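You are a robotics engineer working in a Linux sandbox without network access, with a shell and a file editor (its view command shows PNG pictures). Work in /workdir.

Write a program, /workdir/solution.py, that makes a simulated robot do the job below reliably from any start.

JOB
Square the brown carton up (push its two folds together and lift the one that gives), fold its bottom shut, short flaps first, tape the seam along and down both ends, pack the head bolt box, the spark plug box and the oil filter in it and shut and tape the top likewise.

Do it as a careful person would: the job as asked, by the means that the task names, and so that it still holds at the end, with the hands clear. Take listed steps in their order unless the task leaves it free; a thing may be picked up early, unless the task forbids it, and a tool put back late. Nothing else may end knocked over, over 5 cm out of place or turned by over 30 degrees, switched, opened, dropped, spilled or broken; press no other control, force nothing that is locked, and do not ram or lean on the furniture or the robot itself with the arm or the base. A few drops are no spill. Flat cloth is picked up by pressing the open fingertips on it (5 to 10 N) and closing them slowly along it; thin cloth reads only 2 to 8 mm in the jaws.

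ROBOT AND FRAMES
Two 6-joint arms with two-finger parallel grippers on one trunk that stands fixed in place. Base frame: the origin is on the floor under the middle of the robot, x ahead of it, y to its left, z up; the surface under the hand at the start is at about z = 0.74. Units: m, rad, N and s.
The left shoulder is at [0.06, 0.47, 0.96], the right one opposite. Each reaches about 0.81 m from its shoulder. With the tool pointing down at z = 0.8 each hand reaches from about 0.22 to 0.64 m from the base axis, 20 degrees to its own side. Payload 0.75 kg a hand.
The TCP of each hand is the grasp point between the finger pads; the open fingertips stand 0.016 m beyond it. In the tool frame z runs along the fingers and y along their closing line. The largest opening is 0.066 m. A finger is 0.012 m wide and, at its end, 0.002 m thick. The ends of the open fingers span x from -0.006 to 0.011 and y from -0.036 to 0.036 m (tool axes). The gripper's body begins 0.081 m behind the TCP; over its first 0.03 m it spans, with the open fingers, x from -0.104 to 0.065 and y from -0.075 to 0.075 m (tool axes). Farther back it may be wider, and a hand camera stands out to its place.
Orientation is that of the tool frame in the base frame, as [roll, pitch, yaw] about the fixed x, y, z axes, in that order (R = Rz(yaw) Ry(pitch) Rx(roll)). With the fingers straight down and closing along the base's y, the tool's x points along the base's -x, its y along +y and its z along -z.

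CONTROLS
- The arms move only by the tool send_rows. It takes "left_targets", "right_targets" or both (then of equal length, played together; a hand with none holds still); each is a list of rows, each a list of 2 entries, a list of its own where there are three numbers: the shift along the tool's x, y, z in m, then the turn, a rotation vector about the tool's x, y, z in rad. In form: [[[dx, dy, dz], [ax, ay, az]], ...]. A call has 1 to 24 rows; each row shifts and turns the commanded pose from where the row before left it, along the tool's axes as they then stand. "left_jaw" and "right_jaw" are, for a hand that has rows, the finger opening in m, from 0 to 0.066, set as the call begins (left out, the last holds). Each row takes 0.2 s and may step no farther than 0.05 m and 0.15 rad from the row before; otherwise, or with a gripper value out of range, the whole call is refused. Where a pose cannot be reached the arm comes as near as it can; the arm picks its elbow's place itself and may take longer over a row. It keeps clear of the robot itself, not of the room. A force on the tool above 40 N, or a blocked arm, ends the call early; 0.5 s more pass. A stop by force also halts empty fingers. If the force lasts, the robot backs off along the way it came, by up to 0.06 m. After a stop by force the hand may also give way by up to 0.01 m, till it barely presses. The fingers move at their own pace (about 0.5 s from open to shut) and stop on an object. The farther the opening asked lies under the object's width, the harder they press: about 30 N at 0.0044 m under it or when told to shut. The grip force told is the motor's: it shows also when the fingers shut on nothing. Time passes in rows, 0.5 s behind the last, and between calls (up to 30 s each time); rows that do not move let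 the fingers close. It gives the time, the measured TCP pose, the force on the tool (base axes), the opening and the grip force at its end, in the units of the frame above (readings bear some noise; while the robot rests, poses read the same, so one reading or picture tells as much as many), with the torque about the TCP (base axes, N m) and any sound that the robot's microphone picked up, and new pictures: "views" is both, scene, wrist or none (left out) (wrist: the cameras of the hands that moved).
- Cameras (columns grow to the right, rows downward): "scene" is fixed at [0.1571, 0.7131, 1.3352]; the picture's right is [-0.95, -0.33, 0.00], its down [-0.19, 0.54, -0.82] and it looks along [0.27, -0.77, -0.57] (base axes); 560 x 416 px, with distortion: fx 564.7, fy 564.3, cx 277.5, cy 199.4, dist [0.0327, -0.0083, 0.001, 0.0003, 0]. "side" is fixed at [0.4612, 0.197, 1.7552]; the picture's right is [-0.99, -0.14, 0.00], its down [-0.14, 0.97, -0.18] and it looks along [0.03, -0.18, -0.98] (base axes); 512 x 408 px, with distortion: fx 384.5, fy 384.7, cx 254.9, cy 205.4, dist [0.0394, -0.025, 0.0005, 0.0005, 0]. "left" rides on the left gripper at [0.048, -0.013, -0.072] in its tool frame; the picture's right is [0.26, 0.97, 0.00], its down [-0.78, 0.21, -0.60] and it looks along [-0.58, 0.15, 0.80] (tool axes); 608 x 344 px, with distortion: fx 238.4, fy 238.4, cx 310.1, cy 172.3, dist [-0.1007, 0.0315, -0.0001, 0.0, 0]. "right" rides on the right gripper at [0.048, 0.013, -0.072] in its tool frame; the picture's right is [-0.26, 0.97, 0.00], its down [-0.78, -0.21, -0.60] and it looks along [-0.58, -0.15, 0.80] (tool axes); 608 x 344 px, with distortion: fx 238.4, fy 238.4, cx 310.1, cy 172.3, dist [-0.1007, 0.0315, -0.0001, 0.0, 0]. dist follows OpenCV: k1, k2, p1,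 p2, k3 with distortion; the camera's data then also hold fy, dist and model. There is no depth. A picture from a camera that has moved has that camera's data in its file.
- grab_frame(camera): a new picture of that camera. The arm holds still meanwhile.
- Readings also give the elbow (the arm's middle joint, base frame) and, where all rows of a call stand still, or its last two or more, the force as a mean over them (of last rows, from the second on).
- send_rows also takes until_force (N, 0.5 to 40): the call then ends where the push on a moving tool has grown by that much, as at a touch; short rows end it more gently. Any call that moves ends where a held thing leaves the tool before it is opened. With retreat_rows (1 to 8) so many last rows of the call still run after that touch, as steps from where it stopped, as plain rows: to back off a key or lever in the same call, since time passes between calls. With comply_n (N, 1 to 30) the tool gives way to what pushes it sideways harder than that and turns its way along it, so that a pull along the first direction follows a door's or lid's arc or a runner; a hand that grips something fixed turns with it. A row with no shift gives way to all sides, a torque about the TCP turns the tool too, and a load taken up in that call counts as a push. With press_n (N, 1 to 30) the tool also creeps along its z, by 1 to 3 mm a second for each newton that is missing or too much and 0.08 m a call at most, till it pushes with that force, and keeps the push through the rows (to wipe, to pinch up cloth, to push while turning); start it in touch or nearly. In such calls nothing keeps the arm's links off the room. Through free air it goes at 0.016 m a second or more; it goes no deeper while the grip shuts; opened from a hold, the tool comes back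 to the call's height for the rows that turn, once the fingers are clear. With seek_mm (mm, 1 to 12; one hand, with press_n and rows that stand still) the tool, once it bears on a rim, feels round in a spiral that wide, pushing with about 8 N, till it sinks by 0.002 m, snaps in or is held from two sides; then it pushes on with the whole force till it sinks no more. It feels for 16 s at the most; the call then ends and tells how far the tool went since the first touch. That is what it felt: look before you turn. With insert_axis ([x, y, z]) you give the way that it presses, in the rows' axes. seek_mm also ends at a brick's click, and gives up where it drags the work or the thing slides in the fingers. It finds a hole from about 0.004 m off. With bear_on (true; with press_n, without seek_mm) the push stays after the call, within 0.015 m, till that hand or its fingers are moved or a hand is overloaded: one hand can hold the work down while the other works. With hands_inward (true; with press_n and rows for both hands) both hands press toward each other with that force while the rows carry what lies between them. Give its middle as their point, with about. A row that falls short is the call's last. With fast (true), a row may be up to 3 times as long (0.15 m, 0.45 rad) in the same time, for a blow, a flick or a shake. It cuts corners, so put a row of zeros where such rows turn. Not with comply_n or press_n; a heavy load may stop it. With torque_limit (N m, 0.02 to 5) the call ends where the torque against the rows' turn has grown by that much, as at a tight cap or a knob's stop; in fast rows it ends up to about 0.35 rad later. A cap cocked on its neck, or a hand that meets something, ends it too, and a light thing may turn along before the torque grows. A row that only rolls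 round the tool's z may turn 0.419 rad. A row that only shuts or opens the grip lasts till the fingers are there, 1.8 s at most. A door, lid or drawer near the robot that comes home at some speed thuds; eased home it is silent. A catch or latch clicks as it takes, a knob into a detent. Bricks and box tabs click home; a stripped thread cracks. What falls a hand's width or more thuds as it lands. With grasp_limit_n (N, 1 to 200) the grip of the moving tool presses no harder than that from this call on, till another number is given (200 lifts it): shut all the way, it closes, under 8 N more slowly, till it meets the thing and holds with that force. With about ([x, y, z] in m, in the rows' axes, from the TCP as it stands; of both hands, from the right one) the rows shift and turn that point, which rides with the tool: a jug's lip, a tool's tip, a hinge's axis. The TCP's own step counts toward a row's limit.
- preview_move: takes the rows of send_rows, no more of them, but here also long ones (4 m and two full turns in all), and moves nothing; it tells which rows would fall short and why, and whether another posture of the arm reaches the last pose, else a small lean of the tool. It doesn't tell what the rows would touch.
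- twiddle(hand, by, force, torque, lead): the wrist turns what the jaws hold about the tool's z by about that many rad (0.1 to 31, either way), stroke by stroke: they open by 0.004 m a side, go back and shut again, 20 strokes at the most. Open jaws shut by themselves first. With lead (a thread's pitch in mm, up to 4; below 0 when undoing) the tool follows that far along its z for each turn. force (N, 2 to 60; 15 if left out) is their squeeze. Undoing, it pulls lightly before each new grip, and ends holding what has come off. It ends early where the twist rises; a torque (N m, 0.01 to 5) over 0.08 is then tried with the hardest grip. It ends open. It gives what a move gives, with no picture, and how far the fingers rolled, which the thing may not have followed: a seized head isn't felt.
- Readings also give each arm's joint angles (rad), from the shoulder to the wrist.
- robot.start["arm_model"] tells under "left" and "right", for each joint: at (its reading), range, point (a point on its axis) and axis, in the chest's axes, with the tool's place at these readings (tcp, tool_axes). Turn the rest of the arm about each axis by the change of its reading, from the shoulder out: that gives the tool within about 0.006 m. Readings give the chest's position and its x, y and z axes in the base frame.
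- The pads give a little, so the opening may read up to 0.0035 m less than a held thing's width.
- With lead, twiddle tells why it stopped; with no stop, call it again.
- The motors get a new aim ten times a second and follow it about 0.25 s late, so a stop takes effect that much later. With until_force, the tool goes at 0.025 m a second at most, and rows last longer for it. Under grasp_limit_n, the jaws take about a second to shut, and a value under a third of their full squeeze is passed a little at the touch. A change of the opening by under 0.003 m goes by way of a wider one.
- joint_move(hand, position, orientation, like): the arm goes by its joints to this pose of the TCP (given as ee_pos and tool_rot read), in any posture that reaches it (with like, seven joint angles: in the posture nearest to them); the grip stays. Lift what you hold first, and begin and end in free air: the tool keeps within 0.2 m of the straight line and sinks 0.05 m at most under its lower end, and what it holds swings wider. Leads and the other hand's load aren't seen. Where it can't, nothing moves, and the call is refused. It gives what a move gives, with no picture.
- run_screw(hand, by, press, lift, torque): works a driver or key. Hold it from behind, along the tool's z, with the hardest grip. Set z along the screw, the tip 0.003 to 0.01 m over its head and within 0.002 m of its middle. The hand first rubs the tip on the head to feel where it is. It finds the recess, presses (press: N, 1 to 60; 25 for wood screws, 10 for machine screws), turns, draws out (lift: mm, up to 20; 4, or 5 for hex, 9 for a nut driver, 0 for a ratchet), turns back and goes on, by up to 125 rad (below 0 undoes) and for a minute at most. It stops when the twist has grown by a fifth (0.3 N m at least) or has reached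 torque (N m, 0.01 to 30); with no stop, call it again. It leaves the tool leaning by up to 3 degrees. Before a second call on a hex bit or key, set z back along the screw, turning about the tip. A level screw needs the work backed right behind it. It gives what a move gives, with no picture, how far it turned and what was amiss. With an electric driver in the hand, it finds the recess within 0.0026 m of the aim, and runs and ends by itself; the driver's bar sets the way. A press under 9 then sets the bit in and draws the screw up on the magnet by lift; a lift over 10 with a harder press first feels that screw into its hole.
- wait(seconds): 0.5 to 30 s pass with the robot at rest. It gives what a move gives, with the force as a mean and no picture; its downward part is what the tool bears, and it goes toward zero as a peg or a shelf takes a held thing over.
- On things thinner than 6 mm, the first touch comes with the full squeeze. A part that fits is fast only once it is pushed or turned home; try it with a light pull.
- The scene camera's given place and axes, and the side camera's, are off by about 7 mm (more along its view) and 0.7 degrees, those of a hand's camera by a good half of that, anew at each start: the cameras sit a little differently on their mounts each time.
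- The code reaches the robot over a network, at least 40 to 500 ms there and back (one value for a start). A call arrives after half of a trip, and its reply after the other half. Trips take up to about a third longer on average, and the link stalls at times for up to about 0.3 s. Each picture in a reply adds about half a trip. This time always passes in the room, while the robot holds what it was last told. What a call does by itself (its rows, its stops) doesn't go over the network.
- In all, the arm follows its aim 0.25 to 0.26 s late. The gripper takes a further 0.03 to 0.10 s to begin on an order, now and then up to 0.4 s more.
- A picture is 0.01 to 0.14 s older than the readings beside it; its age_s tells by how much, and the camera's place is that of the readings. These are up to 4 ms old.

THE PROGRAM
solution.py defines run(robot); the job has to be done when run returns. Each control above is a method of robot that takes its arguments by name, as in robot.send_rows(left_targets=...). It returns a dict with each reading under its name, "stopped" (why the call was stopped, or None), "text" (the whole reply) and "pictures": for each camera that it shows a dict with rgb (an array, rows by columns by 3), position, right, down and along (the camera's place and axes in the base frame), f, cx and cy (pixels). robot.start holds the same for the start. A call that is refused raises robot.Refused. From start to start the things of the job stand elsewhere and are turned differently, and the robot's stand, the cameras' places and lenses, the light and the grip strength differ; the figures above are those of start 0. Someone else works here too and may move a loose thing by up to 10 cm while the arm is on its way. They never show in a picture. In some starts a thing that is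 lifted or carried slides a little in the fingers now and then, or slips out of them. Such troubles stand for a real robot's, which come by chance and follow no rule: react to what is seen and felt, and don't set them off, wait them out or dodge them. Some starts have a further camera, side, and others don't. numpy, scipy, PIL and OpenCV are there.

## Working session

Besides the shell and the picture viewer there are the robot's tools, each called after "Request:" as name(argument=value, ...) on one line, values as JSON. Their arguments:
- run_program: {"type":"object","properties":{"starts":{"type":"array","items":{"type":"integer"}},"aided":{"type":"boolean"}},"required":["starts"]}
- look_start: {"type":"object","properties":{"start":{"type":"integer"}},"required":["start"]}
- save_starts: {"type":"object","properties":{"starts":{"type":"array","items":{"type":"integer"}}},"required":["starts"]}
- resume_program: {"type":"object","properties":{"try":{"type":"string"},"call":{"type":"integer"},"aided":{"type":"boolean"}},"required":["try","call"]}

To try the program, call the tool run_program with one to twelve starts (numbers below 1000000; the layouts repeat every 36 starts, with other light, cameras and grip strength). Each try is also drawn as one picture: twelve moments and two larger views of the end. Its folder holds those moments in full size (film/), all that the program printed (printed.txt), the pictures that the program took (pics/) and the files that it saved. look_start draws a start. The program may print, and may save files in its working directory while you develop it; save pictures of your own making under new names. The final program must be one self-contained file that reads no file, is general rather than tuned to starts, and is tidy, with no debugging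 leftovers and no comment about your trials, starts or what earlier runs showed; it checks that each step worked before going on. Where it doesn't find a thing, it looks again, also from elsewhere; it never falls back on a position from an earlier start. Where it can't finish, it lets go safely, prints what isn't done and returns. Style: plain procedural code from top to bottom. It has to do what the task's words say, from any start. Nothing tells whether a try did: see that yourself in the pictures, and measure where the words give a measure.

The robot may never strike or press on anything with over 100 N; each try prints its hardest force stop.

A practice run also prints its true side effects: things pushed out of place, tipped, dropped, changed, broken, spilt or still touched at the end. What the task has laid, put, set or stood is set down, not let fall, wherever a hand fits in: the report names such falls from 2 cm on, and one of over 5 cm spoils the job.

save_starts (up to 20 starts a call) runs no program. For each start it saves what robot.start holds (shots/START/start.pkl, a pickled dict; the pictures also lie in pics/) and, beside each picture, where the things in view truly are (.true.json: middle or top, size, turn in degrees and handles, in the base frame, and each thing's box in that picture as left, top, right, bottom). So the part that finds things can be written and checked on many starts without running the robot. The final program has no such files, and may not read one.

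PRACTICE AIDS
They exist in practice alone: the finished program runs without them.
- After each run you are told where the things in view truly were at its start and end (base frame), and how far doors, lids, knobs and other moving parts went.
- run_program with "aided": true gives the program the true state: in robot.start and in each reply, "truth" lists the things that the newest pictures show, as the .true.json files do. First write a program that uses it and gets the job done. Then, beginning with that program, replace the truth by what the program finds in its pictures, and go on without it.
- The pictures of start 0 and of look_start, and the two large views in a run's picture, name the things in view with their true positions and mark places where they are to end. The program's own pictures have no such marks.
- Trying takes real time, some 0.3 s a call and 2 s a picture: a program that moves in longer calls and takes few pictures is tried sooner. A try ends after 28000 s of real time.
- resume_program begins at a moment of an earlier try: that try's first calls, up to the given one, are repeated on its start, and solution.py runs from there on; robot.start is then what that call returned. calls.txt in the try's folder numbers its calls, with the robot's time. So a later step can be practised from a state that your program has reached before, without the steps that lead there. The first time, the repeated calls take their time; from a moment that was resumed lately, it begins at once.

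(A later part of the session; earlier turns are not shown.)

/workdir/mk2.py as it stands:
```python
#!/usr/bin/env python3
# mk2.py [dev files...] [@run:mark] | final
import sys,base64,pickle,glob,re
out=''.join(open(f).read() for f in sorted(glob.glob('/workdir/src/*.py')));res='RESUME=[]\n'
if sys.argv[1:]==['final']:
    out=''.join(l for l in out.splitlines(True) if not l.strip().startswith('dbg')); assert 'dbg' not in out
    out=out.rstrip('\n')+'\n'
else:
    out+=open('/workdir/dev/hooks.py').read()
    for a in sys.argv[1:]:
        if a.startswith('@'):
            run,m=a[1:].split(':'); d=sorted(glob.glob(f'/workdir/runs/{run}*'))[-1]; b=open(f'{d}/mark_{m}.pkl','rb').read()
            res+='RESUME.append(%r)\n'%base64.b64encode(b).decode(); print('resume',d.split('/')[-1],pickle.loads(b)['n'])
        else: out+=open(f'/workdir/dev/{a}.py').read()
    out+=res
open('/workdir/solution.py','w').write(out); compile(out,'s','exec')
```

```bash
cd /workdir; cat src/f_carton.py
```

```text
# ---------------------------------------------------------------- squaring the carton up

# The angles through which the carton opens, and how far the right hand is sent past its fold. Only a flat carton needs force.
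OPENING = vec(2, 2, 3, 8, 14, 21, 30, 39, 48, 57, 66, 75, 85)
SQUEEZE = vec(6, 14, 31, 31, 29, 26, 22, 18, 13, 8, 5, 3, 3) / 1000


def opening_stages(tube, share):
    """The angles through which the lying carton opens, and its lower wall's frame as the left hand slides it along."""
    angles = np.maximum(OPENING, tube[3])
    return angles, lying(*tube[:3]) @ shift(share * SHORT * (cos(tube[3]) - cos(85)) * np.interp(angles, (66, 85), (0, 1)), 0, 0)


def left_fold_way(tube, share, slant, dip, spin):
    """The shut fingers lie on the table like a chisel and push the left fold."""
    angles, frames = opening_stages(tube, share)
    past = np.r_[-0.02, -0.014, -0.012, np.full(13, 0.004)] - 0.002 - 0.006 * abs(sin(slant))
    heights = np.r_[0.07, 0.022, 0.008, np.interp(angles, (16, 35, 66), (0, 0.003, 0.012))]
    dips = np.interp(np.r_[0, 0, 0, angles], (45, 85), (dip, min(dip, 45)))
    return fingertip(frames[[0, 0, 0, *range(13)]] @ shift(past - LONG / 2, 0, heights) @ pointing(slant, dips, spin))


def upper_fold(angles):
    return np.stack([LONG / 2 + SHORT * cos(angles), 0 * angles, CARD + SHORT * sin(angles)], -1)


def right_fold_way(tube, share, spin):
    """The outer of the open fingers lifts the right fold; then the inner one bears on the top and bends it over."""
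    angles, frames = opening_stages(tube, share)
    stages = np.r_[[angles[0]] * 3, angles]
    past = np.r_[-0.018, -0.014, -0.012, SQUEEZE if tube[3] < 12 else np.full(13, 0.003)]
    drop = 0.0014 + 0.009 * sin(stages) - np.r_[0.07, 0.016, np.zeros(14)]
    outer = -np.sign(spin)
    lift = fingertip(frames[[0, 0, 0, *range(13)]] @ shift(upper_fold(stages)) @ shift(-past, 0, -drop) @ pointing(180, 70, spin), outer, WIDE)
    over = np.linspace(85, 137, 12)
    dips = np.minimum(78 + (over - 85) / 3, 88)
    bend = fingertip(frames[-1] @ shift(upper_fold(over) + vec(-0.0625, 0, -0.006)) @ pointing(180, dips, spin), -outer, WIDE)
    return np.concatenate([lift, bend])


def plan_opening(tube):
    """Plans for opening the carton where it lies, and their mark, which also covers standing it up."""
    top = (-np.inf, None)
    for share in (0.7, 0.45, 0.9, 0.2):
        right = best('right', lambda spin: right_fold_way(tube, share, spin), [(0, 90), (0, -90)], WIDE, ('table',), ('carton',))
        frame = opening_stages(tube, share)[1][-1]
        opened = [*place_of(frame), 80]
        swept = np.vstack([rim_points(carton_boxes(on_its_side(*place_of(frame), angle), angle)) for angle in (85, 135)])
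        mark = min(right['mark'], clearance(swept, ('carton',)) / 0.015)
        if mark > top[0]:
            options = [(abs(slant) / 150 + (64 - dip) / 40, slant, dip, spin) for slant in (0, 15, 30, -15) for dip in (64, 58, 50) for spin in (90, -90)]
            left = best('left', lambda *choice: left_fold_way(tube, share, *choice), options, 0, ('table',), ('carton',))
            mark = min(mark, left['mark'])
            if mark > top[0]:
                mark = min(mark, worst(plan_standing(opened)[0]))
                top = max(top, (mark, {'left': left, 'right': right}, opened), key=lambda option: option[0])
        if top[0] > 0.7:
            break
    return top


def edge_way(hand, places, across, slant, dip, spin):
    """The shut fingers hold the left or the right edge of the flat carton while it slides through its places."""
    frames = lying(*places[[0, 0, 0, *range(len(places)), -1, -1]].T)
    gaps = np.r_[0.014, 0.013, 0.012, np.full(len(places), -0.003), 0.008, 0.012] - 0.003 * (abs(across) > WALL / 2)
    heights = np.r_[0.09, 0.025, 0.01, np.zeros(len(places)), 0.003, 0.08]
    return fingertip(frames @ shift(SHORT / 2, across, heights) @ turn('z', 90 - 90 * SIDE[hand])
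                     @ shift(-(LONG + SHORT) / 2 - gaps, 0, 0) @ pointing(slant, dip, spin))


def plan_sliding(places):
    options = [(abs(across) + abs(slant) / 400 + abs(dip - 72) / 300, across, slant, dip, spin)
               for across in (0, -0.04, 0.04, -0.08, 0.08, -0.11, 0.11) for slant in (0, 35, -35) for dip in (72, 88, 55) for spin in (90, -90)]
    return {hand: best(hand, lambda *choice: edge_way(hand, places, *choice), options, 0, ('table',), ('carton',)) for hand in HANDS}


def plan_new_place(mark):
    """Plans for sliding the flat carton to a place with more room and reach to open it, and that place."""
    here = JOB['tube'][:3]
    outline_points = rim_points(carton_boxes(on_its_side(0, 0, 0, 2), 2))
    tightest = min(clearance(apply(lying(*here, 0), outline_points), ('carton',)), 0.01) - 0.002
    places = np.array(list(product(np.arange(JOB['near edge'] + 0.045, 0.48, 0.02), np.arange(-0.26, 0.03, 0.02), range(-102, -60, 8))))
    costs = (4 * np.linalg.norm(places[:, :2] - vec(0.38, -0.07), axis=1) + np.linalg.norm(places[:, :2] - here[:2], axis=1)
             + np.abs(places[:, 2] + 86) / 150 + 4 * np.maximum(JOB['near edge'] + 0.09 - places[:, 0], 0))
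    top, chosen, tried = mark + 0.1, (None, None), 0
    for place in places[np.argsort(costs)]:
        if top > 0.7 - tried / 200 or tried > 80:
            break
        path = np.linspace(here, place, 5)
        swept = apply(lying(*path.T, 0), outline_points)
        if clearance(swept[-1], ('carton',)) > 0.012 and clearance(swept, ('carton',)) > tightest:
            mark, tried = plan_opening([*place, 2])[0], tried + 1
            if mark > top:
                plans = plan_sliding(path)
                if min(mark, 3 * worst(plans)) > top:
                    top, chosen = min(mark, 3 * worst(plans)), (plans, place)
    dbg('drag', here, top, chosen[1])
    return chosen


def feel_table(plans, above):
    """Lowers the hands beside the flat carton. Gives their ways, fitted so that they meet it so far above the table."""
    approach(plans)
    glide(part_of(plans, 1, 2), 0.02)
    check_carton(*HANDS)
    glide(part_of(plans, 2, 3), 0.01)
    met = feel({hand: -EZ for hand in HANDS}, 0.022, 0.002)
    if len(met) < 2:
        raise RuntimeError('the table was not felt')
    return {hand: shift((origin(met[hand]) - origin(way[3]) + above[hand])[2] * EZ) @ way for hand, way in part_of(plans, 0).items()}


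def slide(plans, place):
    ways = feel_table(plans, {'left': 0.0005, 'right': 0.004})
    press({hand: [at(origin(way[2]) * vec(1, 1, 0) + origin(way[3]) * EZ, way[2]), way[3]] for hand, way in ways.items()}, 0.004)
    press({hand: way[4:-2] for hand, way in ways.items()}, 0.012)
    press({hand: way[-2:] for hand, way in ways.items()}, 0.015)
    note_tube([*place, 2])


def break_open(plans, along):
    """Pushes the folds of the flat carton together and lifts the right one, which gives only if pushed at its very middle."""
    ways = feel_table(plans, {'left': -0.0005, 'right': 0.0085})
    wanted = origin(ways['right'][3])[2]
    for more in (0, 0.001, -0.001, 0.0018, 0):
        for _ in range(4):
            press({hand: [shift(0.003 * EZ) @ way[2]] for hand, way in ways.items()})
            glide({hand: way[2:3] if hand == 'right' else [shift(0, 0, -0.006) @ way[2]] for hand, way in ways.items()})
            press({hand: way[3:4] for hand, way in ways.items()}, 0.003)
            astray = origin(where('right'))[2] - wanted - more
            dbg('tip height', astray + more + 0.0085)
            if abs(astray) < 0.0008:
                break
            ways['right'] = shift(-0.7 * astray * EZ) @ ways['right']
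        press({hand: way[4:8] for hand, way in ways.items()}, 0.005)
        force = -lag('right') @ along
        dbg_truth('squeezed %.0f' % (force * 1000))
        if force < 0.008:
            raise RuntimeError('a finger slipped off its fold')
        press({hand: way[8:10] for hand, way in ways.items()}, 0.008)
        dbg_truth('lifted %.0f' % (-lag('right') @ along * 1000))
        if -lag('right') @ along < 0.024:
            return ways
        press({hand: way[3:4] for hand, way in ways.items()}, 0.012)
    raise RuntimeError('neither fold gave')


def open_carton(plans, opened):
    """Opens the lying carton, and bends its walls past square so that they stay open."""
    along = axis(JOB['carton'], 0)
    if JOB['square'] < 12:
        ways = break_open(plans, along)
    else:
        approach(plans)
        press(part_of(plans, 1, 10), 0.012)
        ways = part_of(plans, 0)
    note_tube([*JOB['tube'][:3], 66])
    press({hand: way[10:14] for hand, way in ways.items()}, 0.012)
    press({hand: way[14:16] for hand, way in ways.items()}, 0.006)
    dbg_truth('square')
    note_tube([*opened[:3], 85])
    bend = plans['right']['way'][16:]
    eased_bend = shift(0, 0, np.maximum(0.008 - 0.0016 * np.arange(len(bend)), 0)) @ bend
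    press({'right': eased_bend[:1]}, 0.005)
    if lag('right')[2] < -0.007:
        bend = eased_bend
    else:
        press({'right': bend[:1]}, 0.005)
    glide({'left': [aim('left', -0.03 * along), aim('left', 0.16 * EZ - 0.1 * along)]})
    press({'right': bend[1:]}, 0.015)
    dbg_truth('bent')
    wait(20)
    press({'right': shift(0.008 * EZ) @ bend[-2:1:-1]}, 0.015)
    glide({'right': [aim('right', 0.04 * EZ)]})
    note_tube(opened)


def square_up():
    for _ in range(4):
        if JOB['square'] > 65:
            return
        mark, plans, opened = plan_opening(JOB['tube'])
        dbg('opening', JOB['tube'], mark)
        sliding, place = plan_new_place(mark) if mark < 0.5 and JOB['square'] < 12 else (None, None)
        if sliding:
            slide(sliding, place)
        else:
            open_carton(plans, opened)
        withdraw(*HANDS)
        find_tube()
    if JOB['square'] <= 65:
        raise RuntimeError('the carton has not stayed open')


# ---------------------------------------------------------------- carrying the carton between the hands

def end_wall_way(hand, poses, facing, tilts, spin, slant=0):
    """The fingertips press on an end wall while the carton goes through its poses.

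    They lie across the wall, turned by `facing`, and the hand leans by `tilts` about the line between them.
    """
    order = [0, 0, 0, *range(len(poses)), -1, -1]
    R = pointing(slant, np.broadcast_to(tilts, len(poses))[order], spin)
    gaps = np.r_[0.035, 0.022, 0.006, np.full(len(poses), -0.009), 0.02, 0.035] + np.abs(R[:, 0, :2]) @ vec(0.006, 0.002)
    raised = shift(0, 0, np.r_[0.07, np.zeros(len(poses) + 3), 0.05])
    return fingertip(raised @ poses[order] @ turn('x', facing) @ turn('z', 90 - 90 * SIDE[hand]) @ shift(-END_WALL - gaps, 0, 0) @ R)


def plan_carry(poses, facing, tilt_options):
    """Both hands bear on the end walls with open fingers. If one cannot, it comes slantwise with shut fingers, as a pivot."""
    options = [(cost + spin / 1800, tilts, spin) for cost, tilts in tilt_options for spin in (0, 180)]
    plans = {hand: best(hand, lambda *choice: end_wall_way(hand, poses, facing, *choice), options, WIDE, (), ('carton',)) for hand in HANDS}
    hand = min(HANDS, key=lambda hand: plans[hand]['mark'])
    if plans[hand]['mark'] < 0.15 and plans[OTHER[hand]]['mark'] > -0.3:
        level = shift(origin(poses)) @ turn('z', heading(axis(poses, 0)))
        options = [(0.6 + slant ** 2 / 9000, dip, spin, slant) for slant, dip in ((22, 30), (-22, 30), (36, 20), (-36, 20)) for spin in (0, 90, 180, -90)]
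        pivot = best(hand, lambda *choice: end_wall_way(hand, level, 0, *choice), options, 0, (), ('carton',))
        pivot['mark'] = min(pivot['mark'], 0.26)
        plans[hand] = max(plans[hand], pivot, key=lambda plan: plan['mark'])
    return plans


def carry(plans, *state):
    """Takes the carton between the hands to where it has a new state, and sets it down by feel."""
    approach(plans)
    glide(part_of(plans, 1, 2), 0.02)
    check_carton(*HANDS)
    glide(part_of(plans, 2, 3), 0.01)
    press(part_of(plans, 3, 4), 0.004)
    across = unit(origin(aim('right')) - origin(aim('left')))
    dbg('gripped', lag('left') @ across, -lag('right') @ across)
    if (lag('left') - lag('right')) @ across < 0.007:
        raise RuntimeError('the carton is not between the hands')
    press(part_of(plans, 4, -3), 0.02)
    JOB.pop('tube', None)
    note_carton(*state)
    dbg_truth('carried')
    height = (aim('left') - plans['left']['way'][-3])[2, 3]
    before = lag('left') + lag('right')
    while height > 0.003 and (before - lag('left') - lag('right'))[2] < 0.007:
        press({hand: [aim(hand, -0.004 * EZ)] for hand in HANDS})
        height -= 0.004
    dbg_truth('set %.0f' % (height * 1000))
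    press({hand: shift(height * EZ) @ way for hand, way in part_of(plans, -2, -1).items()}, 0.005)
    glide(part_of(plans, -1))
    withdraw(*HANDS)
    find_standing()


def plan_standing(tube):
    """Plans for rolling the opened carton onto its top flaps, and the pose that it ends in."""
    start = on_its_side(*tube[:3], 90) @ shift(SHORT / 2 * cos(tube[3]), 0, 0)
    x, y, yaw = place_of(start)
    end = standing(max(x, JOB['near edge'] + 0.06), y, yaw, UPRIGHT)
    rolls = np.arange(90, -1, -15)
    rolling = lying(np.linspace(x, end[0, 3], 7), y, yaw, TABLE + 0.165) @ turn('x', rolls)
    poses = np.concatenate([[start], rolling, [shift(0, 0, 0.019) @ end, shift(0, 0, -0.001) @ end]]) @ shift(0, 0.021, 0)
    rolled = np.r_[0, np.linspace(0, 1, 7), 1, 1]
    tilt_options = [(abs(first - 30) / 300 + abs(last - 22) / 300, first + (last - first) * rolled) for first in (20, 30, 40) for last in (10, 22, 35)]
    return plan_carry(poses, -45, tilt_options), end


def stand_up():
    if 'tube' not in JOB:
        return
    square_up()
    plans, end = plan_standing(JOB['tube'])
    carry(plans, end, 85, UPRIGHT, UPRIGHT)


def plan_move(end):
    """Plans for taking the upright carton to another pose, and their mark. With parts in it, it slides."""
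    start = JOB['carton']
    places = np.linspace(place_of(start), place_of(end), 7)
    poses = np.concatenate([[start], lying(*places.T, start[2, 3] + 0.011 * (not JOB['packed'])), [shift(0, 0, -0.001) @ end]])
    swept = apply(poses, rim_points(carton_boxes(np.eye(4), JOB['square'], JOB['upper'], JOB['lower'])))
    plans = plan_carry(poses @ shift(0, 0, 0.008), 0, [(abs(dip - 30) / 100, dip) for dip in (10, 20, 30, 40)])
    return plans, min(worst(plans), clearance(swept[2:], ('carton',)) / 0.015)


def choose_place(marks, wish, lower, top=-1):
    """The carton's pose near a wished place whose least mark is good and above `top`, or None."""
    places = np.array(list(product(np.arange(0.33, 0.5, 0.02), np.arange(-0.29, 0.02, 0.02), range(-114, -30, 8))))
    places = places[places[:, 0] > min(JOB['near edge'] + 0.06, max(JOB['near edge'] + 0.03, 0.385))]
    chosen = None
    for tried, place in enumerate(places[np.argsort(np.linalg.norm((places - wish) * vec(1, 1, 0.004), axis=1))]):
        if top > max(0.6 if chosen is None else 0.9 - tried / 150, 0.25) or tried > (300 if top > 0 else 700):
            break
        T, mark = standing(*place, lower), np.inf
        for mark_of in marks:
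            if mark > top:
                mark = min(mark, mark_of(T))
        if mark > top:
            top, chosen = mark, T
    dbg('place', None if chosen is None else place_of(chosen), top, tried)
    return chosen


def bring_carton(marks, wish):
    """Takes the carton to a place with good marks for what comes next, unless it stands in one."""
    for _ in range(3):
        end = choose_place(marks + [lambda T: plan_move(T)[1] + 0.15], wish, JOB['lower'], max(min(mark(JOB['carton']) for mark in marks), -1) + 0.12)
        if end is None:
            return
        carry(plan_move(end)[0], end, JOB['square'], JOB['upper'], JOB['lower'])


def plan_turning_over(start, end):
    """Plans for lifting the carton, rolling it over in the air and setting it down on its bottom, and their mark."""
    places = np.linspace(place_of(start), place_of(end), 4)[[0, 1, 2] + [3] * 13]
    tilts = cos(np.r_[np.zeros(4), np.linspace(0, 180, 13), 180, 180])
    options = [(abs(first - 30) / 300 + abs(last - 34) / 300, tilts * np.where(tilts > 0, first, last)) for first in (15, 30, 40) for last in (25, 34, 40)]
    top = (None, -np.inf)
    for way_round in (1, -1):
        rolls = turn('x', way_round * np.r_[np.zeros(4), np.linspace(0, 180, 13), 180, 180])
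        poses = np.concatenate([[start], lying(*places.T, TABLE + 0.168), [shift(0, 0, 0.019) @ end, shift(0, 0, -0.001) @ end]]) @ rolls
        swept = apply(poses, rim_points(carton_boxes(np.eye(4), JOB['square'], JOB['upper'], JOB['lower'])))
        plans = plan_carry(poses @ shift(0, 0, -0.005), 0, options)
        top = max(top, (plans, min(worst(plans), clearance(swept[2:], ('carton',)) / 0.015)), key=lambda option: option[1])
    return top


def turn_over():
    if JOB['lower'].any():
        return
    marks = [lambda T: worst(plan_spreading(T)), lambda T: plan_turning_over(JOB['carton'], T)[1]]
    end = choose_place(marks, SPREADING_PLACE, SHUT, 0.1)
    if end is None:
        bring_carton([lambda T: plan_turning_over(T, standing(*place_of(T), SHUT))[1]], SPREADING_PLACE)
        end = choose_place(marks, SPREADING_PLACE, SHUT, -0.3)
    if end is None:
        raise RuntimeError('there is no room to turn the carton over')
    carry(plan_turning_over(JOB['carton'], end)[0], end, 180 - JOB['square'], UPRIGHT, SHUT)
```

```bash
cd /workdir; ./mk2.py; cp -r src src_082; cat dev/hooks.py >/dev/null; wc -l solution.py
```

```text
2406 solution.py
```

Request:
run_program(starts=[38,45,98,71,42,46,50,55], aided=true)

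```text
start 38: the program ran to its end; ended at 654 s after 374 calls; force stops 4, the hardest at 56 N; side effects: tape gun is still touched; picture: runs/082_start38/film.png
truly, at the start (base frame, m): brown carton middle [0.407, -0.069, 0.742], turned -89.0 degrees; head bolt box middle [0.355, 0.182, 0.763], turned 138.0 degrees; brown carton inside top [0.363, -0.069, 0.818], turned -89.0 degrees; spark plug box middle [0.408, 0.241, 0.761], turned 138.0 degrees; oil filter middle [0.461, 0.3, 0.775], turned 138.0 degrees; order board middle [0.412, 0.245, 0.749], turned 138.0 degrees; brown carton left bottom flap middle [0.322, -0.035, 0.748], turned to 0.0 degrees (shut 90.0, open 0.0); brown carton front bottom flap middle [0.318, -0.07, 0.742], turned to 0.0 degrees (shut 90.0, open 0.0); brown carton left wall middle [0.407, -0.034, 0.748], turned to 2.0 degrees (shut 90.0, open 0.0); brown carton back bottom flap middle [0.32, -0.22, 0.751], turned to 0.0 degrees (shut 90.0, open 0.0); brown carton back wall middle [0.409, -0.219, 0.751], turned to 178.0 degrees (shut 90.0, open 0.0); brown carton right bottom flap middle [0.324, -0.255, 0.744], turned to -0.0 degrees (shut 90.0, open 0.0); brown carton left top flap middle [0.492, -0.033, 0.748], turned to 0.0 degrees (shut 90.0, open 0.0); brown carton right wall middle [0.409, -0.254, 0.744], turned to 2.0 degrees (shut 90.0, open 0.0); brown carton front top flap middle [0.496, -0.068, 0.742], turned to 0.0 degrees (shut 90.0, open 0.0); brown carton back top flap middle [0.498, -0.218, 0.751], turned to 0.0 degrees (shut 90.0, open 0.0)
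truly, at the end (base frame, m): brown carton middle [0.343, -0.208, 0.866], turned -40.0 degrees; head bolt box middle [0.355, 0.182, 0.763], turned 138.0 degrees; brown carton inside top [0.392, -0.149, 0.911], turned -40.0 degrees; spark plug box middle [0.408, 0.241, 0.761], turned 138.0 degrees; oil filter middle [0.461, 0.3, 0.775], turned 138.0 degrees; red tape gun middle [0.427, -0.444, 0.883], turned -64.0 degrees; brown carton back bottom flap middle [0.427, -0.118, 0.94], turned to 53.4 degrees (shut 90.0, open 0.0); brown carton left bottom flap middle [0.337, -0.105, 0.909], turned to 96.5 degrees (shut 90.0, open 0.0); brown carton front bottom flap middle [0.363, -0.184, 0.94], turned to 53.4 degrees (shut 90.0, open 0.0); brown carton left wall middle [0.309, -0.079, 0.866], turned to 87.4 degrees (shut 90.0, open 0.0); brown carton right wall middle [0.481, -0.223, 0.866], turned to 87.4 degrees (shut 90.0, open 0.0); brown carton right bottom flap middle [0.453, -0.197, 0.908], turned to 98.6 degrees (shut 90.0, open 0.0); brown carton back wall middle [0.447, -0.094, 0.866], turned to 92.6 degrees (shut 90.0, open 0.0); brown carton right top flap middle [0.48, -0.223, 0.782], turned to 0.0 degrees (shut 90.0, open 0.0); brown carton front top flap middle [0.343, -0.207, 0.778], turned to 0.6 degrees (shut 90.0, open 0.0); brown carton left top flap middle [0.309, -0.079, 0.782], turned to -0.0 degrees (shut 90.0, open 0.0)
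truly, parts that move: brown carton left bottom flap turns from 90 (shut) to 0 (open) degrees: 0 at the start, 0 to 159.8 on the way, 96.5 at the end; brown carton front bottom flap turns from 90 (shut) to 0 (open) degrees: 0 at the start, 0 to 90.5 on the way, 53.4 at the end; brown carton left wall turns from 90 (shut) to 0 (open) degrees: 2 at the start, 2 to 135 on the way, 87.4 at the end; brown carton back bottom flap turns from 90 (shut) to 0 (open) degrees: 0 at the start, 0 to 90.5 on the way, 53.4 at the end; brown carton back wall turns from 90 (shut) to 0 (open) degrees: 178 at the start, 45 to 178 on the way, 92.6 at the end; brown carton right bottom flap turns from 90 (shut) to 0 (open) degrees: -0 at the start, -0 to 162.4 on the way, 98.6 at the end; brown carton left top flap turns from 90 (shut) to 0 (open) degrees: 0 at the start, 0 to 0 on the way, -0 at the end; brown carton right wall turns from 90 (shut) to 0 (open) degrees: 2 at the start, 2 to 135 on the way, 87.4 at the end
Trouble: a finger slipped off its fold
Trouble: a move was cut short: stopped in row 8 (right hand): the held thing left the tool; the commanded pose is now the measured one
The tape gun has slipped out of the fingers.
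Trouble: a move was cut short: stopped in row 8 (right hand): the held thing left the tool; the commanded pose is now the measured one
The tape gun has slipped out of the fingers.
Trouble: a move was cut short: stopped in row 8 (right hand): the held thing left the tool; the commanded pose is now the measured one
The tape gun has slipped out of the fingers.
Trouble: the gun is not seen in the fingers
Trouble: a move was cut short: stopped in row 23 (right hand): the force on the tool passed its limit at 56 N (the readings are from after the stop); the commanded pose is now the measured one
Trouble: a move was cut short: stopped in row 17 (right hand): the force on the tool passed its limit at 40 N (the readings are from after the stop); the commanded pose is now the measured one
Trouble: a move was cut short: stopped in row 17 (right hand): the force on the tool passed its limit at 41 N (the readings are from after the stop); the commanded pose is now the measured one
Not done: shut and tape its bottom, turn it over, open its top, pack the head bolt box, pack the spark plug box, pack the oil filter, shut and tape its top
The hands stay where they are: a move was cut short: stopped in row 17 (right hand): the force on the tool passed its limit at 41 N (the readings are from after the stop); the commanded pose is now the measured one

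start 45: the program ran to its end; ended at 1414 s after 821 calls; force stops 0; side effects: none; picture: runs/082_start45/film.png
truly, at the start (base frame, m): brown carton middle [0.497, -0.148, 0.742], turned -76.0 degrees; head bolt box middle [0.641, 0.112, 0.763], turned -167.0 degrees; brown carton inside top [0.454, -0.159, 0.818], turned -76.0 degrees; spark plug box middle [0.623, 0.19, 0.761], turned -167.0 degrees; oil filter middle [0.605, 0.267, 0.775], turned -167.0 degrees; brown carton left bottom flap middle [0.406, -0.135, 0.748], turned to 0.0 degrees (shut 90.0, open 0.0); brown carton front bottom flap middle [0.411, -0.17, 0.742], turned to 0.0 degrees (shut 90.0, open 0.0); brown carton left wall middle [0.488, -0.113, 0.748], turned to 2.0 degrees (shut 90.0, open 0.0); brown carton back bottom flap middle [0.448, -0.315, 0.751], turned to 0.0 degrees (shut 90.0, open 0.0); brown carton back wall middle [0.534, -0.293, 0.751], turned to 178.0 degrees (shut 90.0, open 0.0); brown carton left top flap middle [0.57, -0.092, 0.748], turned to 0.0 degrees (shut 90.0, open 0.0); brown carton front top flap middle [0.583, -0.125, 0.742], turned to 0.0 degrees (shut 90.0, open 0.0)
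truly, at the end (base frame, m): brown carton middle [0.463, -0.097, 0.792], turned -44.0 degrees; brown carton back top flap middle [0.386, -0.184, 0.843], turned to 90.2 degrees (shut 90.0, open 0.0); brown carton right top flap middle [0.463, -0.207, 0.836], turned to 94.9 degrees (shut 90.0, open 0.0); brown carton back wall middle [0.359, -0.211, 0.792], turned to 92.4 degrees (shut 90.0, open 0.0); brown carton right wall middle [0.491, -0.233, 0.792], turned to 87.6 degrees (shut 90.0, open 0.0); brown carton front top flap middle [0.436, -0.125, 0.843], turned to 90.3 degrees (shut 90.0, open 0.0); brown carton left top flap middle [0.36, -0.102, 0.838], turned to 91.2 degrees (shut 90.0, open 0.0); red tape gun middle [0.583, -0.463, 0.769], turned 13.0 degrees; brown carton left wall middle [0.331, -0.076, 0.792], turned to 87.6 degrees (shut 90.0, open 0.0); brown carton front bottom flap middle [0.436, -0.125, 0.742], turned to 90.0 degrees (shut 90.0, open 0.0)
truly, parts that move: brown carton left bottom flap turns from 90 (shut) to 0 (open) degrees: 0 at the start, 0 to 160.7 on the way, 89.7 at the end; brown carton front bottom flap turns from 90 (shut) to 0 (open) degrees: 0 at the start, 0 to 90.5 on the way, 90 at the end; brown carton left wall turns from 90 (shut) to 0 (open) degrees: 2 at the start, 2 to 135 on the way, 87.6 at the end; brown carton back bottom flap turns from 90 (shut) to 0 (open) degrees: 0 at the start, 0 to 90.4 on the way, 90 at the end; brown carton back wall turns from 90 (shut) to 0 (open) degrees: 178 at the start, 45 to 178 on the way, 92.4 at the end; brown carton left top flap turns from 90 (shut) to 0 (open) degrees: 0 at the start, 0 to 149.5 on the way, 91.2 at the end; brown carton front top flap turns from 90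 (shut) to 0 (open) degrees: 0 at the start, -1.5 to 90.4 on the way, 90.3 at the end; brown carton back top flap turns from 90 (shut) to 0 (open) degrees: 0 at the start, -118.1 to 90.4 on the way, 90.2 at the end
The carton is packed and taped.

start 98: the program ran to its end; ended at 1628 s after 910 calls; force stops 0; side effects: none; picture: runs/082_start98/film.png
truly, at the start (base frame, m): head bolt box middle [0.424, 0.282, 0.763], turned 64.0 degrees; brown carton inside top [0.33, -0.121, 0.818], turned -87.0 degrees; spark plug box middle [0.496, 0.247, 0.761], turned 64.0 degrees; oil filter middle [0.567, 0.212, 0.775], turned 64.0 degrees; brown carton left wall middle [0.373, -0.084, 0.748], turned to 2.0 degrees (shut 90.0, open 0.0); brown carton left bottom flap middle [0.288, -0.089, 0.748], turned to 0.0 degrees (shut 90.0, open 0.0); brown carton front bottom flap middle [0.286, -0.124, 0.742], turned to 0.0 degrees (shut 90.0, open 0.0); brown carton left top flap middle [0.458, -0.078, 0.748], turned to 0.0 degrees (shut 90.0, open 0.0); brown carton front top flap middle [0.464, -0.113, 0.742], turned to 0.0 degrees (shut 90.0, open 0.0); brown carton back wall middle [0.384, -0.268, 0.751], turned to 178.0 degrees (shut 90.0, open 0.0); brown carton back bottom flap middle [0.295, -0.274, 0.751], turned to 0.0 degrees (shut 90.0, open 0.0); brown carton back top flap middle [0.473, -0.263, 0.751], turned to 0.0 degrees (shut 90.0, open 0.0); brown carton right wall middle [0.386, -0.303, 0.744], turned to 2.0 degrees (shut 90.0, open 0.0); brown carton right bottom flap middle [0.301, -0.308, 0.744], turned to -0.0 degrees (shut 90.0, open 0.0); brown carton right top flap middle [0.471, -0.298, 0.744], turned to -0.0 degrees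 (shut 90.0, open 0.0); leaflet middle [0.705, -0.166, 0.873], turned -97.0 degrees
truly, at the end (base frame, m): brown carton middle [0.445, -0.11, 0.792], turned -45.0 degrees; brown carton back top flap middle [0.367, -0.196, 0.843], turned to 90.2 degrees (shut 90.0, open 0.0); brown carton right top flap middle [0.444, -0.22, 0.838], turned to 91.6 degrees (shut 90.0, open 0.0); red tape gun middle [0.431, -0.487, 0.769], turned 16.0 degrees; brown carton back wall middle [0.34, -0.223, 0.792], turned to 92.5 degrees (shut 90.0, open 0.0); brown carton right wall middle [0.472, -0.246, 0.792], turned to 87.5 degrees (shut 90.0, open 0.0); brown carton front top flap middle [0.418, -0.137, 0.843], turned to 90.5 degrees (shut 90.0, open 0.0); brown carton left top flap middle [0.341, -0.113, 0.834], turned to 97.9 degrees (shut 90.0, open 0.0); order board middle [0.5, 0.245, 0.749], turned 64.0 degrees; brown carton left wall middle [0.313, -0.088, 0.792], turned to 87.5 degrees (shut 90.0, open 0.0)
truly, parts that move: brown carton left wall turns from 90 (shut) to 0 (open) degrees: 2 at the start, 2 to 135 on the way, 87.5 at the end; brown carton left bottom flap turns from 90 (shut) to 0 (open) degrees: 0 at the start, 0 to 156.2 on the way, 89.7 at the end; brown carton front bottom flap turns from 90 (shut) to 0 (open) degrees: 0 at the start, 0 to 90.4 on the way, 90 at the end; brown carton left top flap turns from 90 (shut) to 0 (open) degrees: 0 at the start, 0 to 160.9 on the way, 97.9 at the end; brown carton front top flap turns from 90 (shut) to 0 (open) degrees: 0 at the start, -1.5 to 90.5 on the way, 90.5 at the end; brown carton back wall turns from 90 (shut) to 0 (open) degrees: 178 at the start, 45 to 178 on the way, 92.5 at the end; brown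 carton back bottom flap turns from 90 (shut) to 0 (open) degrees: 0 at the start, 0 to 90.5 on the way, 90 at the end; brown carton back top flap turns from 90 (shut) to 0 (open) degrees: 0 at the start, -108.7 to 90.4 on the way, 90.2 at the end
Trouble: the head bolt box has been moved
Trouble: a move was cut short: stopped in row 19 (left hand): the held thing left the tool; the commanded pose is now the measured one
The spark plug box has slipped out of the fingers.
Trouble: a move was cut short: stopped in row 12 (left hand): the held thing left the tool; the commanded pose is now the measured one
The oil filter has slipped out of the fingers.
The carton is packed and taped.

start 71: the program ran to its end; ended at 1372 s after 827 calls; force stops 0; side effects: none; picture: runs/082_start71/film.png
truly, at the start (base frame, m): brown carton middle [0.391, -0.146, 0.742], turned -88.0 degrees; head bolt box middle [0.461, 0.239, 0.763], turned -22.0 degrees; brown carton inside top [0.346, -0.148, 0.818], turned -88.0 degrees; spark plug box middle [0.43, 0.165, 0.761], turned -22.0 degrees; oil filter middle [0.4, 0.091, 0.775], turned -22.0 degrees; brown carton back wall middle [0.396, -0.296, 0.751], turned to 178.0 degrees (shut 90.0, open 0.0); brown carton left wall middle [0.39, -0.111, 0.748], turned to 2.0 degrees (shut 90.0, open 0.0); brown carton back bottom flap middle [0.307, -0.299, 0.751], turned to 0.0 degrees (shut 90.0, open 0.0); brown carton front bottom flap middle [0.302, -0.149, 0.742], turned to 0.0 degrees (shut 90.0, open 0.0); brown carton left bottom flap middle [0.305, -0.114, 0.748], turned to 0.0 degrees (shut 90.0, open 0.0); brown carton right wall middle [0.397, -0.331, 0.744], turned to 2.0 degrees (shut 90.0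, open 0.0); brown carton back top flap middle [0.485, -0.293, 0.751], turned to 0.0 degrees (shut 90.0, open 0.0); brown carton front top flap middle [0.48, -0.143, 0.742], turned to 0.0 degrees (shut 90.0, open 0.0); brown carton left top flap middle [0.475, -0.108, 0.748], turned to 0.0 degrees (shut 90.0, open 0.0); brown carton right bottom flap middle [0.312, -0.334, 0.744], turned to -0.0 degrees (shut 90.0, open 0.0); order board middle [0.428, 0.16, 0.749], turned -22.0 degrees
truly, at the end (base frame, m): brown carton middle [0.435, -0.109, 0.792], turned -42.0 degrees; brown carton back top flap middle [0.363, -0.2, 0.843], turned to 90.3 degrees (shut 90.0, open 0.0); brown carton right top flap middle [0.441, -0.219, 0.834], turned to 97.6 degrees (shut 90.0, open 0.0); brown carton back wall middle [0.338, -0.228, 0.792], turned to 92.5 degrees (shut 90.0, open 0.0); brown carton right wall middle [0.47, -0.243, 0.792], turned to 87.5 degrees (shut 90.0, open 0.0); brown carton front top flap middle [0.41, -0.138, 0.843], turned to 90.4 degrees (shut 90.0, open 0.0); brown carton left top flap middle [0.332, -0.119, 0.838], turned to 91.8 degrees (shut 90.0, open 0.0); brown carton back bottom flap middle [0.363, -0.2, 0.742], turned to 90.0 degrees (shut 90.0, open 0.0); red tape gun middle [0.476, -0.621, 0.769], turned -36.0 degrees; brown carton left wall middle [0.303, -0.095, 0.792], turned to 87.5 degrees (shut 90.0, open 0.0); order board middle [0.428, 0.16, 0.749], turned -22.0 degrees
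truly, parts that move: brown carton back wall turns from 90 (shut) to 0 (open) degrees: 178 at the start, 45 to 178 on the way, 92.5 at the end; brown carton left wall turns from 90 (shut) to 0 (open) degrees: 2 at the start, 2 to 135.1 on the way, 87.5 at the end; brown carton back bottom flap turns from 90 (shut) to 0 (open) degrees: 0 at the start, 0 to 90.6 on the way, 90 at the end; brown carton front bottom flap turns from 90 (shut) to 0 (open) degrees: 0 at the start, 0 to 90.5 on the way, 90 at the end; brown carton left bottom flap turns from 90 (shut) to 0 (open) degrees: 0 at the start, 0 to 157.6 on the way, 89.7 at the end; brown carton right wall turns from 90 (shut) to 0 (open) degrees: 2 at the start, 2 to 135.1 on the way, 87.5 at the end; brown carton back top flap turns from 90 (shut) to 0 (open) degrees: 0 at the start, -116.1 to 90.5 on the way, 90.3 at the end; brown carton front top flap turns from 90 (shut) to 0 (open) degrees: 0 at the start, -1.5 to 90.4 on the way, 90.4 at the end
Trouble: the spark plug box has been moved
The carton is packed and taped.

start 42: the program ran to its end; ended at 1470 s after 869 calls; force stops 0; side effects: none; picture: runs/082_start42/film.png
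truly, at the start (base frame, m): brown carton middle [0.434, -0.141, 0.742], turned -93.0 degrees; head bolt box middle [0.335, 0.137, 0.763], turned 124.0 degrees; brown carton inside top [0.389, -0.138, 0.818], turned -93.0 degrees; spark plug box middle [0.401, 0.182, 0.761], turned 124.0 degrees; oil filter middle [0.467, 0.226, 0.775], turned 124.0 degrees; order board middle [0.405, 0.185, 0.749], turned 124.0 degrees; brown carton left bottom flap middle [0.351, -0.101, 0.748], turned to 0.0 degrees (shut 90.0, open 0.0); brown carton front bottom flap middle [0.345, -0.136, 0.742], turned to 0.0 degrees (shut 90.0, open 0.0); brown carton left wall middle [0.436, -0.106, 0.748], turned to 2.0 degrees (shut 90.0, open 0.0); brown carton back bottom flap middle [0.336, -0.285, 0.751], turned to 0.0 degrees (shut 90.0, open 0.0); brown carton back wall middle [0.425, -0.291, 0.751], turned to 178.0 degrees (shut 90.0, open 0.0); brown carton right bottom flap middle [0.338, -0.321, 0.744], turned to -0.0 degrees (shut 90.0, open 0.0); brown carton left top flap middle [0.521, -0.111, 0.748], turned to 0.0 degrees (shut 90.0, open 0.0); brown carton front top flap middle [0.522, -0.147, 0.742], turned to 0.0 degrees (shut 90.0, open 0.0); brown carton right wall middle [0.423, -0.326, 0.744], turned to 2.0 degrees (shut 90.0, open 0.0); brown carton back top flap middle [0.513, -0.296, 0.751], turned to 0.0 degrees (shut 90.0, open 0.0)
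truly, at the end (base frame, m): brown carton middle [0.441, -0.113, 0.792], turned -46.0 degrees; brown carton back top flap middle [0.363, -0.198, 0.843], turned to 90.3 degrees (shut 90.0, open 0.0); red tape gun middle [0.421, -0.461, 0.769], turned -24.0 degrees; brown carton right top flap middle [0.439, -0.223, 0.835], turned to 96.1 degrees (shut 90.0, open 0.0); brown carton back wall middle [0.336, -0.225, 0.792], turned to 92.5 degrees (shut 90.0, open 0.0); brown carton right wall middle [0.467, -0.249, 0.792], turned to 87.5 degrees (shut 90.0, open 0.0); brown carton front top flap middle [0.414, -0.14, 0.843], turned to 90.4 degrees (shut 90.0, open 0.0); brown carton left top flap middle [0.338, -0.115, 0.838], turned to 91.5 degrees (shut 90.0, open 0.0); order board middle [0.405, 0.185, 0.749], turned 124.0 degrees; brown carton left wall middle [0.31, -0.089, 0.792], turned to 87.5 degrees (shut 90.0, open 0.0)
truly, parts that move: brown carton left bottom flap turns from 90 (shut) to 0 (open) degrees: 0 at the start, 0 to 157 on the way, 89.7 at the end; brown carton front bottom flap turns from 90 (shut) to 0 (open) degrees: 0 at the start, 0 to 90.5 on the way, 90 at the end; brown carton left wall turns from 90 (shut) to 0 (open) degrees: 2 at the start, 2 to 135 on the way, 87.5 at the end; brown carton back bottom flap turns from 90 (shut) to 0 (open) degrees: 0 at the start, 0 to 90.5 on the way, 90 at the end; brown carton back wall turns from 90 (shut) to 0 (open) degrees: 178 at the start, 45 to 178 on the way, 92.5 at the end; brown carton right bottom flap turns from 90 (shut) to 0 (open) degrees: -0 at the start, -0.1 to 159.6 on the way, 89.7 at the end; brown carton left top flap turns from 90 (shut) to 0 (open) degrees: 0 at the start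, 0 to 149.7 on the way, 91.5 at the end; brown carton front top flap turns from 90 (shut) to 0 (open) degrees: 0 at the start, -2.8 to 90.4 on the way, 90.4 at the end
Trouble: the oil filter has been moved
The carton is packed and taped.

start 46: the program ran to its end; ended at 1653 s after 825 calls; force stops 0; side effects: none; picture: runs/082_start46/film.png
truly, at the start (base frame, m): brown carton middle [0.412, -0.142, 0.742], turned -65.0 degrees; head bolt box middle [0.393, 0.168, 0.763], turned 74.0 degrees; brown carton inside top [0.371, -0.161, 0.818], turned -65.0 degrees; spark plug box middle [0.469, 0.146, 0.761], turned 74.0 degrees; oil filter middle [0.545, 0.123, 0.775], turned 74.0 degrees; brown carton front bottom flap middle [0.331, -0.179, 0.742], turned to 0.0 degrees (shut 90.0, open 0.0); brown carton left bottom flap middle [0.32, -0.146, 0.748], turned to 0.0 degrees (shut 90.0, open 0.0); order board middle [0.474, 0.144, 0.749], turned 74.0 degrees; brown carton back bottom flap middle [0.395, -0.315, 0.751], turned to 0.0 degrees (shut 90.0, open 0.0); brown carton left wall middle [0.397, -0.11, 0.748], turned to 2.0 degrees (shut 90.0, open 0.0); brown carton back wall middle [0.475, -0.277, 0.751], turned to 178.0 degrees (shut 90.0, open 0.0); brown carton right bottom flap middle [0.413, -0.345, 0.744], turned to -0.0 degrees (shut 90.0, open 0.0); brown carton right wall middle [0.49, -0.309, 0.744], turned to 2.0 degrees (shut 90.0, open 0.0); brown carton left top flap middle [0.474, -0.074, 0.748], turned to 0.0 degrees (shut 90.0, open 0.0); brown carton front top flap middle [0.492, -0.104, 0.742], turned to 0.0 degrees (shut 90.0, open 0.0); brown carton back top flap middle [0.556, -0.239, 0.751], turned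 to 0.0 degrees (shut 90.0, open 0.0)
truly, at the end (base frame, m): brown carton middle [0.44, -0.124, 0.792], turned -48.0 degrees; brown carton back top flap middle [0.359, -0.206, 0.843], turned to 90.3 degrees (shut 90.0, open 0.0); brown carton right top flap middle [0.434, -0.234, 0.834], turned to 98.3 degrees (shut 90.0, open 0.0); brown carton back wall middle [0.33, -0.231, 0.792], turned to 92.5 degrees (shut 90.0, open 0.0); brown carton right wall middle [0.46, -0.261, 0.792], turned to 87.5 degrees (shut 90.0, open 0.0); brown carton front top flap middle [0.412, -0.15, 0.843], turned to 90.4 degrees (shut 90.0, open 0.0); red tape gun middle [0.449, -0.608, 0.769], turned 7.0 degrees; brown carton left top flap middle [0.337, -0.122, 0.838], turned to 92.0 degrees (shut 90.0, open 0.0); brown carton back bottom flap middle [0.359, -0.206, 0.742], turned to 90.0 degrees (shut 90.0, open 0.0); brown carton left wall middle [0.31, -0.095, 0.792], turned to 87.5 degrees (shut 90.0, open 0.0); order board middle [0.474, 0.144, 0.749], turned 74.0 degrees
truly, parts that move: brown carton front bottom flap turns from 90 (shut) to 0 (open) degrees: 0 at the start, 0 to 90.4 on the way, 90 at the end; brown carton left bottom flap turns from 90 (shut) to 0 (open) degrees: 0 at the start, 0 to 155.1 on the way, 89.7 at the end; brown carton back bottom flap turns from 90 (shut) to 0 (open) degrees: 0 at the start, 0 to 90.5 on the way, 90 at the end; brown carton left wall turns from 90 (shut) to 0 (open) degrees: 2 at the start, 2 to 135 on the way, 87.5 at the end; brown carton back wall turns from 90 (shut) to 0 (open) degrees: 178 at the start, 45 to 178 on the way, 92.5 at the end; brown carton right bottom flap turns from 90 (shut) to 0 (open) degrees: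 -0 at the start, -0 to 156.8 on the way, 89.7 at the end; brown carton right wall turns from 90 (shut) to 0 (open) degrees: 2 at the start, 2 to 135 on the way, 87.5 at the end; brown carton left top flap turns from 90 (shut) to 0 (open) degrees: 0 at the start, 0 to 149.7 on the way, 92 at the end
The carton is packed and taped.

start 50: the program ran to its end; ended at 725 s after 367 calls; force stops 0; side effects: none; picture: runs/082_start50/film.png
truly, at the start (base frame, m): brown carton middle [0.471, -0.15, 0.742], turned -87.0 degrees; head bolt box middle [0.498, 0.287, 0.763], turned 14.0 degrees; brown carton inside top [0.426, -0.152, 0.818], turned -87.0 degrees; spark plug box middle [0.517, 0.209, 0.761], turned 14.0 degrees; oil filter middle [0.535, 0.132, 0.775], turned 14.0 degrees; brown carton left bottom flap middle [0.384, -0.12, 0.748], turned to 0.0 degrees (shut 90.0, open 0.0); brown carton front bottom flap middle [0.382, -0.155, 0.742], turned to 0.0 degrees (shut 90.0, open 0.0); order board middle [0.518, 0.204, 0.749], turned 14.0 degrees; brown carton back bottom flap middle [0.39, -0.305, 0.751], turned to 0.0 degrees (shut 90.0, open 0.0); brown carton left wall middle [0.469, -0.115, 0.748], turned to 2.0 degrees (shut 90.0, open 0.0); brown carton right bottom flap middle [0.396, -0.339, 0.744], turned to -0.0 degrees (shut 90.0, open 0.0); brown carton back wall middle [0.479, -0.3, 0.751], turned to 178.0 degrees (shut 90.0, open 0.0); brown carton left top flap middle [0.554, -0.11, 0.748], turned to 0.0 degrees (shut 90.0, open 0.0); brown carton front top flap middle [0.559, -0.145, 0.742], turned to 0.0 degrees (shut 90.0, open 0.0); brown carton back top flap middle [0.568, -0.295, 0.751], turned to 0.0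 degrees (shut 90.0, open 0.0); brown carton right top flap middle [0.566, -0.33, 0.744], turned to -0.0 degrees (shut 90.0, open 0.0)
truly, at the end (base frame, m): brown carton middle [0.346, -0.205, 0.866], turned -39.0 degrees; head bolt box middle [0.498, 0.287, 0.763], turned 14.0 degrees; brown carton inside top [0.394, -0.145, 0.911], turned -39.0 degrees; spark plug box middle [0.517, 0.209, 0.761], turned 14.0 degrees; oil filter middle [0.535, 0.132, 0.775], turned 14.0 degrees; brown carton front bottom flap middle [0.365, -0.181, 0.94], turned to 53.3 degrees (shut 90.0, open 0.0); brown carton right bottom flap middle [0.455, -0.192, 0.91], turned to 95.4 degrees (shut 90.0, open 0.0); red tape gun middle [0.346, -0.498, 0.769], turned -27.0 degrees; brown carton right wall middle [0.484, -0.217, 0.866], turned to 87.4 degrees (shut 90.0, open 0.0); brown carton back bottom flap middle [0.428, -0.113, 0.94], turned to 53.4 degrees (shut 90.0, open 0.0); brown carton left bottom flap middle [0.339, -0.102, 0.91], turned to 94.6 degrees (shut 90.0, open 0.0); brown carton front top flap middle [0.347, -0.205, 0.778], turned to 0.9 degrees (shut 90.0, open 0.0); brown carton right top flap middle [0.484, -0.218, 0.782], turned to -0.0 degrees (shut 90.0, open 0.0); brown carton left wall middle [0.31, -0.077, 0.866], turned to 87.4 degrees (shut 90.0, open 0.0); brown carton back wall middle [0.448, -0.09, 0.866], turned to 92.6 degrees (shut 90.0, open 0.0); order board middle [0.518, 0.204, 0.749], turned 14.0 degrees
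truly, parts that move: brown carton left bottom flap turns from 90 (shut) to 0 (open) degrees: 0 at the start, 0 to 156.9 on the way, 94.6 at the end; brown carton front bottom flap turns from 90 (shut) to 0 (open) degrees: 0 at the start, 0 to 90.4 on the way, 53.3 at the end; brown carton back bottom flap turns from 90 (shut) to 0 (open) degrees: 0 at the start, 0 to 90.5 on the way, 53.4 at the end; brown carton left wall turns from 90 (shut) to 0 (open) degrees: 2 at the start, 2 to 135 on the way, 87.4 at the end; brown carton right bottom flap turns from 90 (shut) to 0 (open) degrees: -0 at the start, -0 to 159.4 on the way, 95.4 at the end; brown carton back wall turns from 90 (shut) to 0 (open) degrees: 178 at the start, 45 to 178 on the way, 92.6 at the end; brown carton left top flap turns from 90 (shut) to 0 (open) degrees: 0 at the start, 0 to 0 on the way, -0 at the end; brown carton front top flap turns from 90 (shut) to 0 (open) degrees: 0 at the start, -1.1 to 1.1 on the way, 0.9 at the end
Trouble: a move was cut short: stopped in row 10 (right hand): the held thing left the tool; the commanded pose is now the measured one
The tape gun has slipped out of the fingers.
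Taking another viewpoint: a move was cut short: out of reach
Taking another viewpoint: a move was cut short: out of reach
Taking another viewpoint: a move was cut short: out of reach
Taking another viewpoint: a move was cut short: out of reach
Trouble: a move was cut short: out of reach
Trouble: a move was cut short: out of reach
Trouble: a move was cut short: out of reach
Trouble: a move was cut short: out of reach
Trouble: a move was cut short: out of reach
Trouble: a move was cut short: out of reach
Not done: shut and tape its bottom, turn it over, open its top, pack the head bolt box, pack the spark plug box, pack the oil filter, shut and tape its top

start 55: the program ran to its end; ended at 2025 s after 1014 calls; force stops 0; side effects: none; picture: runs/082_start55/film.png
truly, at the start (base frame, m): brown carton middle [0.385, -0.097, 0.742], turned -85.0 degrees; head bolt box middle [0.546, 0.163, 0.763], turned 162.0 degrees; brown carton inside top [0.341, -0.101, 0.818], turned -85.0 degrees; spark plug box middle [0.57, 0.239, 0.761], turned 162.0 degrees; oil filter middle [0.595, 0.314, 0.775], turned 162.0 degrees; brown carton left bottom flap middle [0.297, -0.07, 0.748], turned to 0.0 degrees (shut 90.0, open 0.0); brown carton left wall middle [0.382, -0.063, 0.748], turned to 2.0 degrees (shut 90.0, open 0.0); brown carton front bottom flap middle [0.296, -0.105, 0.742], turned to 0.0 degrees (shut 90.0, open 0.0); brown carton left top flap middle [0.466, -0.055, 0.748], turned to 0.0 degrees (shut 90.0, open 0.0); brown carton front top flap middle [0.473, -0.09, 0.742], turned to 0.0 degrees (shut 90.0, open 0.0); brown carton back bottom flap middle [0.31, -0.255, 0.751], turned to 0.0 degrees (shut 90.0, open 0.0); brown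 carton back wall middle [0.398, -0.247, 0.751], turned to 178.0 degrees (shut 90.0, open 0.0); brown carton back top flap middle [0.487, -0.239, 0.751], turned to 0.0 degrees (shut 90.0, open 0.0); order board middle [0.572, 0.244, 0.749], turned 162.0 degrees; red tape gun middle [0.457, -0.432, 0.769], turned 19.0 degrees
truly, at the end (base frame, m): brown carton middle [0.461, -0.13, 0.792], turned -40.0 degrees; brown carton back top flap middle [0.392, -0.222, 0.843], turned to 90.2 degrees (shut 90.0, open 0.0); brown carton back wall middle [0.367, -0.251, 0.792], turned to 92.4 degrees (shut 90.0, open 0.0); brown carton right top flap middle [0.47, -0.239, 0.834], turned to 98.2 degrees (shut 90.0, open 0.0); red tape gun middle [0.467, -0.427, 0.769], turned 22.0 degrees; brown carton right wall middle [0.5, -0.263, 0.792], turned to 87.6 degrees (shut 90.0, open 0.0); brown carton front top flap middle [0.437, -0.159, 0.843], turned to 90.4 degrees (shut 90.0, open 0.0); brown carton left top flap middle [0.359, -0.142, 0.838], turned to 91.6 degrees (shut 90.0, open 0.0); brown carton left wall middle [0.329, -0.119, 0.792], turned to 87.6 degrees (shut 90.0, open 0.0); order board middle [0.572, 0.244, 0.749], turned 162.0 degrees
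truly, parts that move: brown carton left bottom flap turns from 90 (shut) to 0 (open) degrees: 0 at the start, 0 to 162.3 on the way, 89.7 at the end; brown carton left wall turns from 90 (shut) to 0 (open) degrees: 2 at the start, 2 to 135 on the way, 87.6 at the end; brown carton front bottom flap turns from 90 (shut) to 0 (open) degrees: 0 at the start, 0 to 90.5 on the way, 90 at the end; brown carton left top flap turns from 90 (shut) to 0 (open) degrees: 0 at the start, 0 to 149.7 on the way, 91.6 at the end; brown carton front top flap turns from 90 (shut) to 0 (open) degrees: 0 at the start, -1.9 to 90.4 on the way, 90.4 at the end; brown carton back bottom flap turns from 90 (shut) to 0 (open) degrees: 0 at the start, 0 to 90.6 on the way, 90 at the end; brown carton back wall turns from 90 (shut) to 0 (open) degrees: 178 at the start, 45 to 178 on the way, 92.4 at the end; brown carton back top flap turns from 90 (shut) to 0 (open) degrees: 0 at the start, -123.2 to 90.5 on the way, 90.2 at the end
The carton is packed and taped.
```

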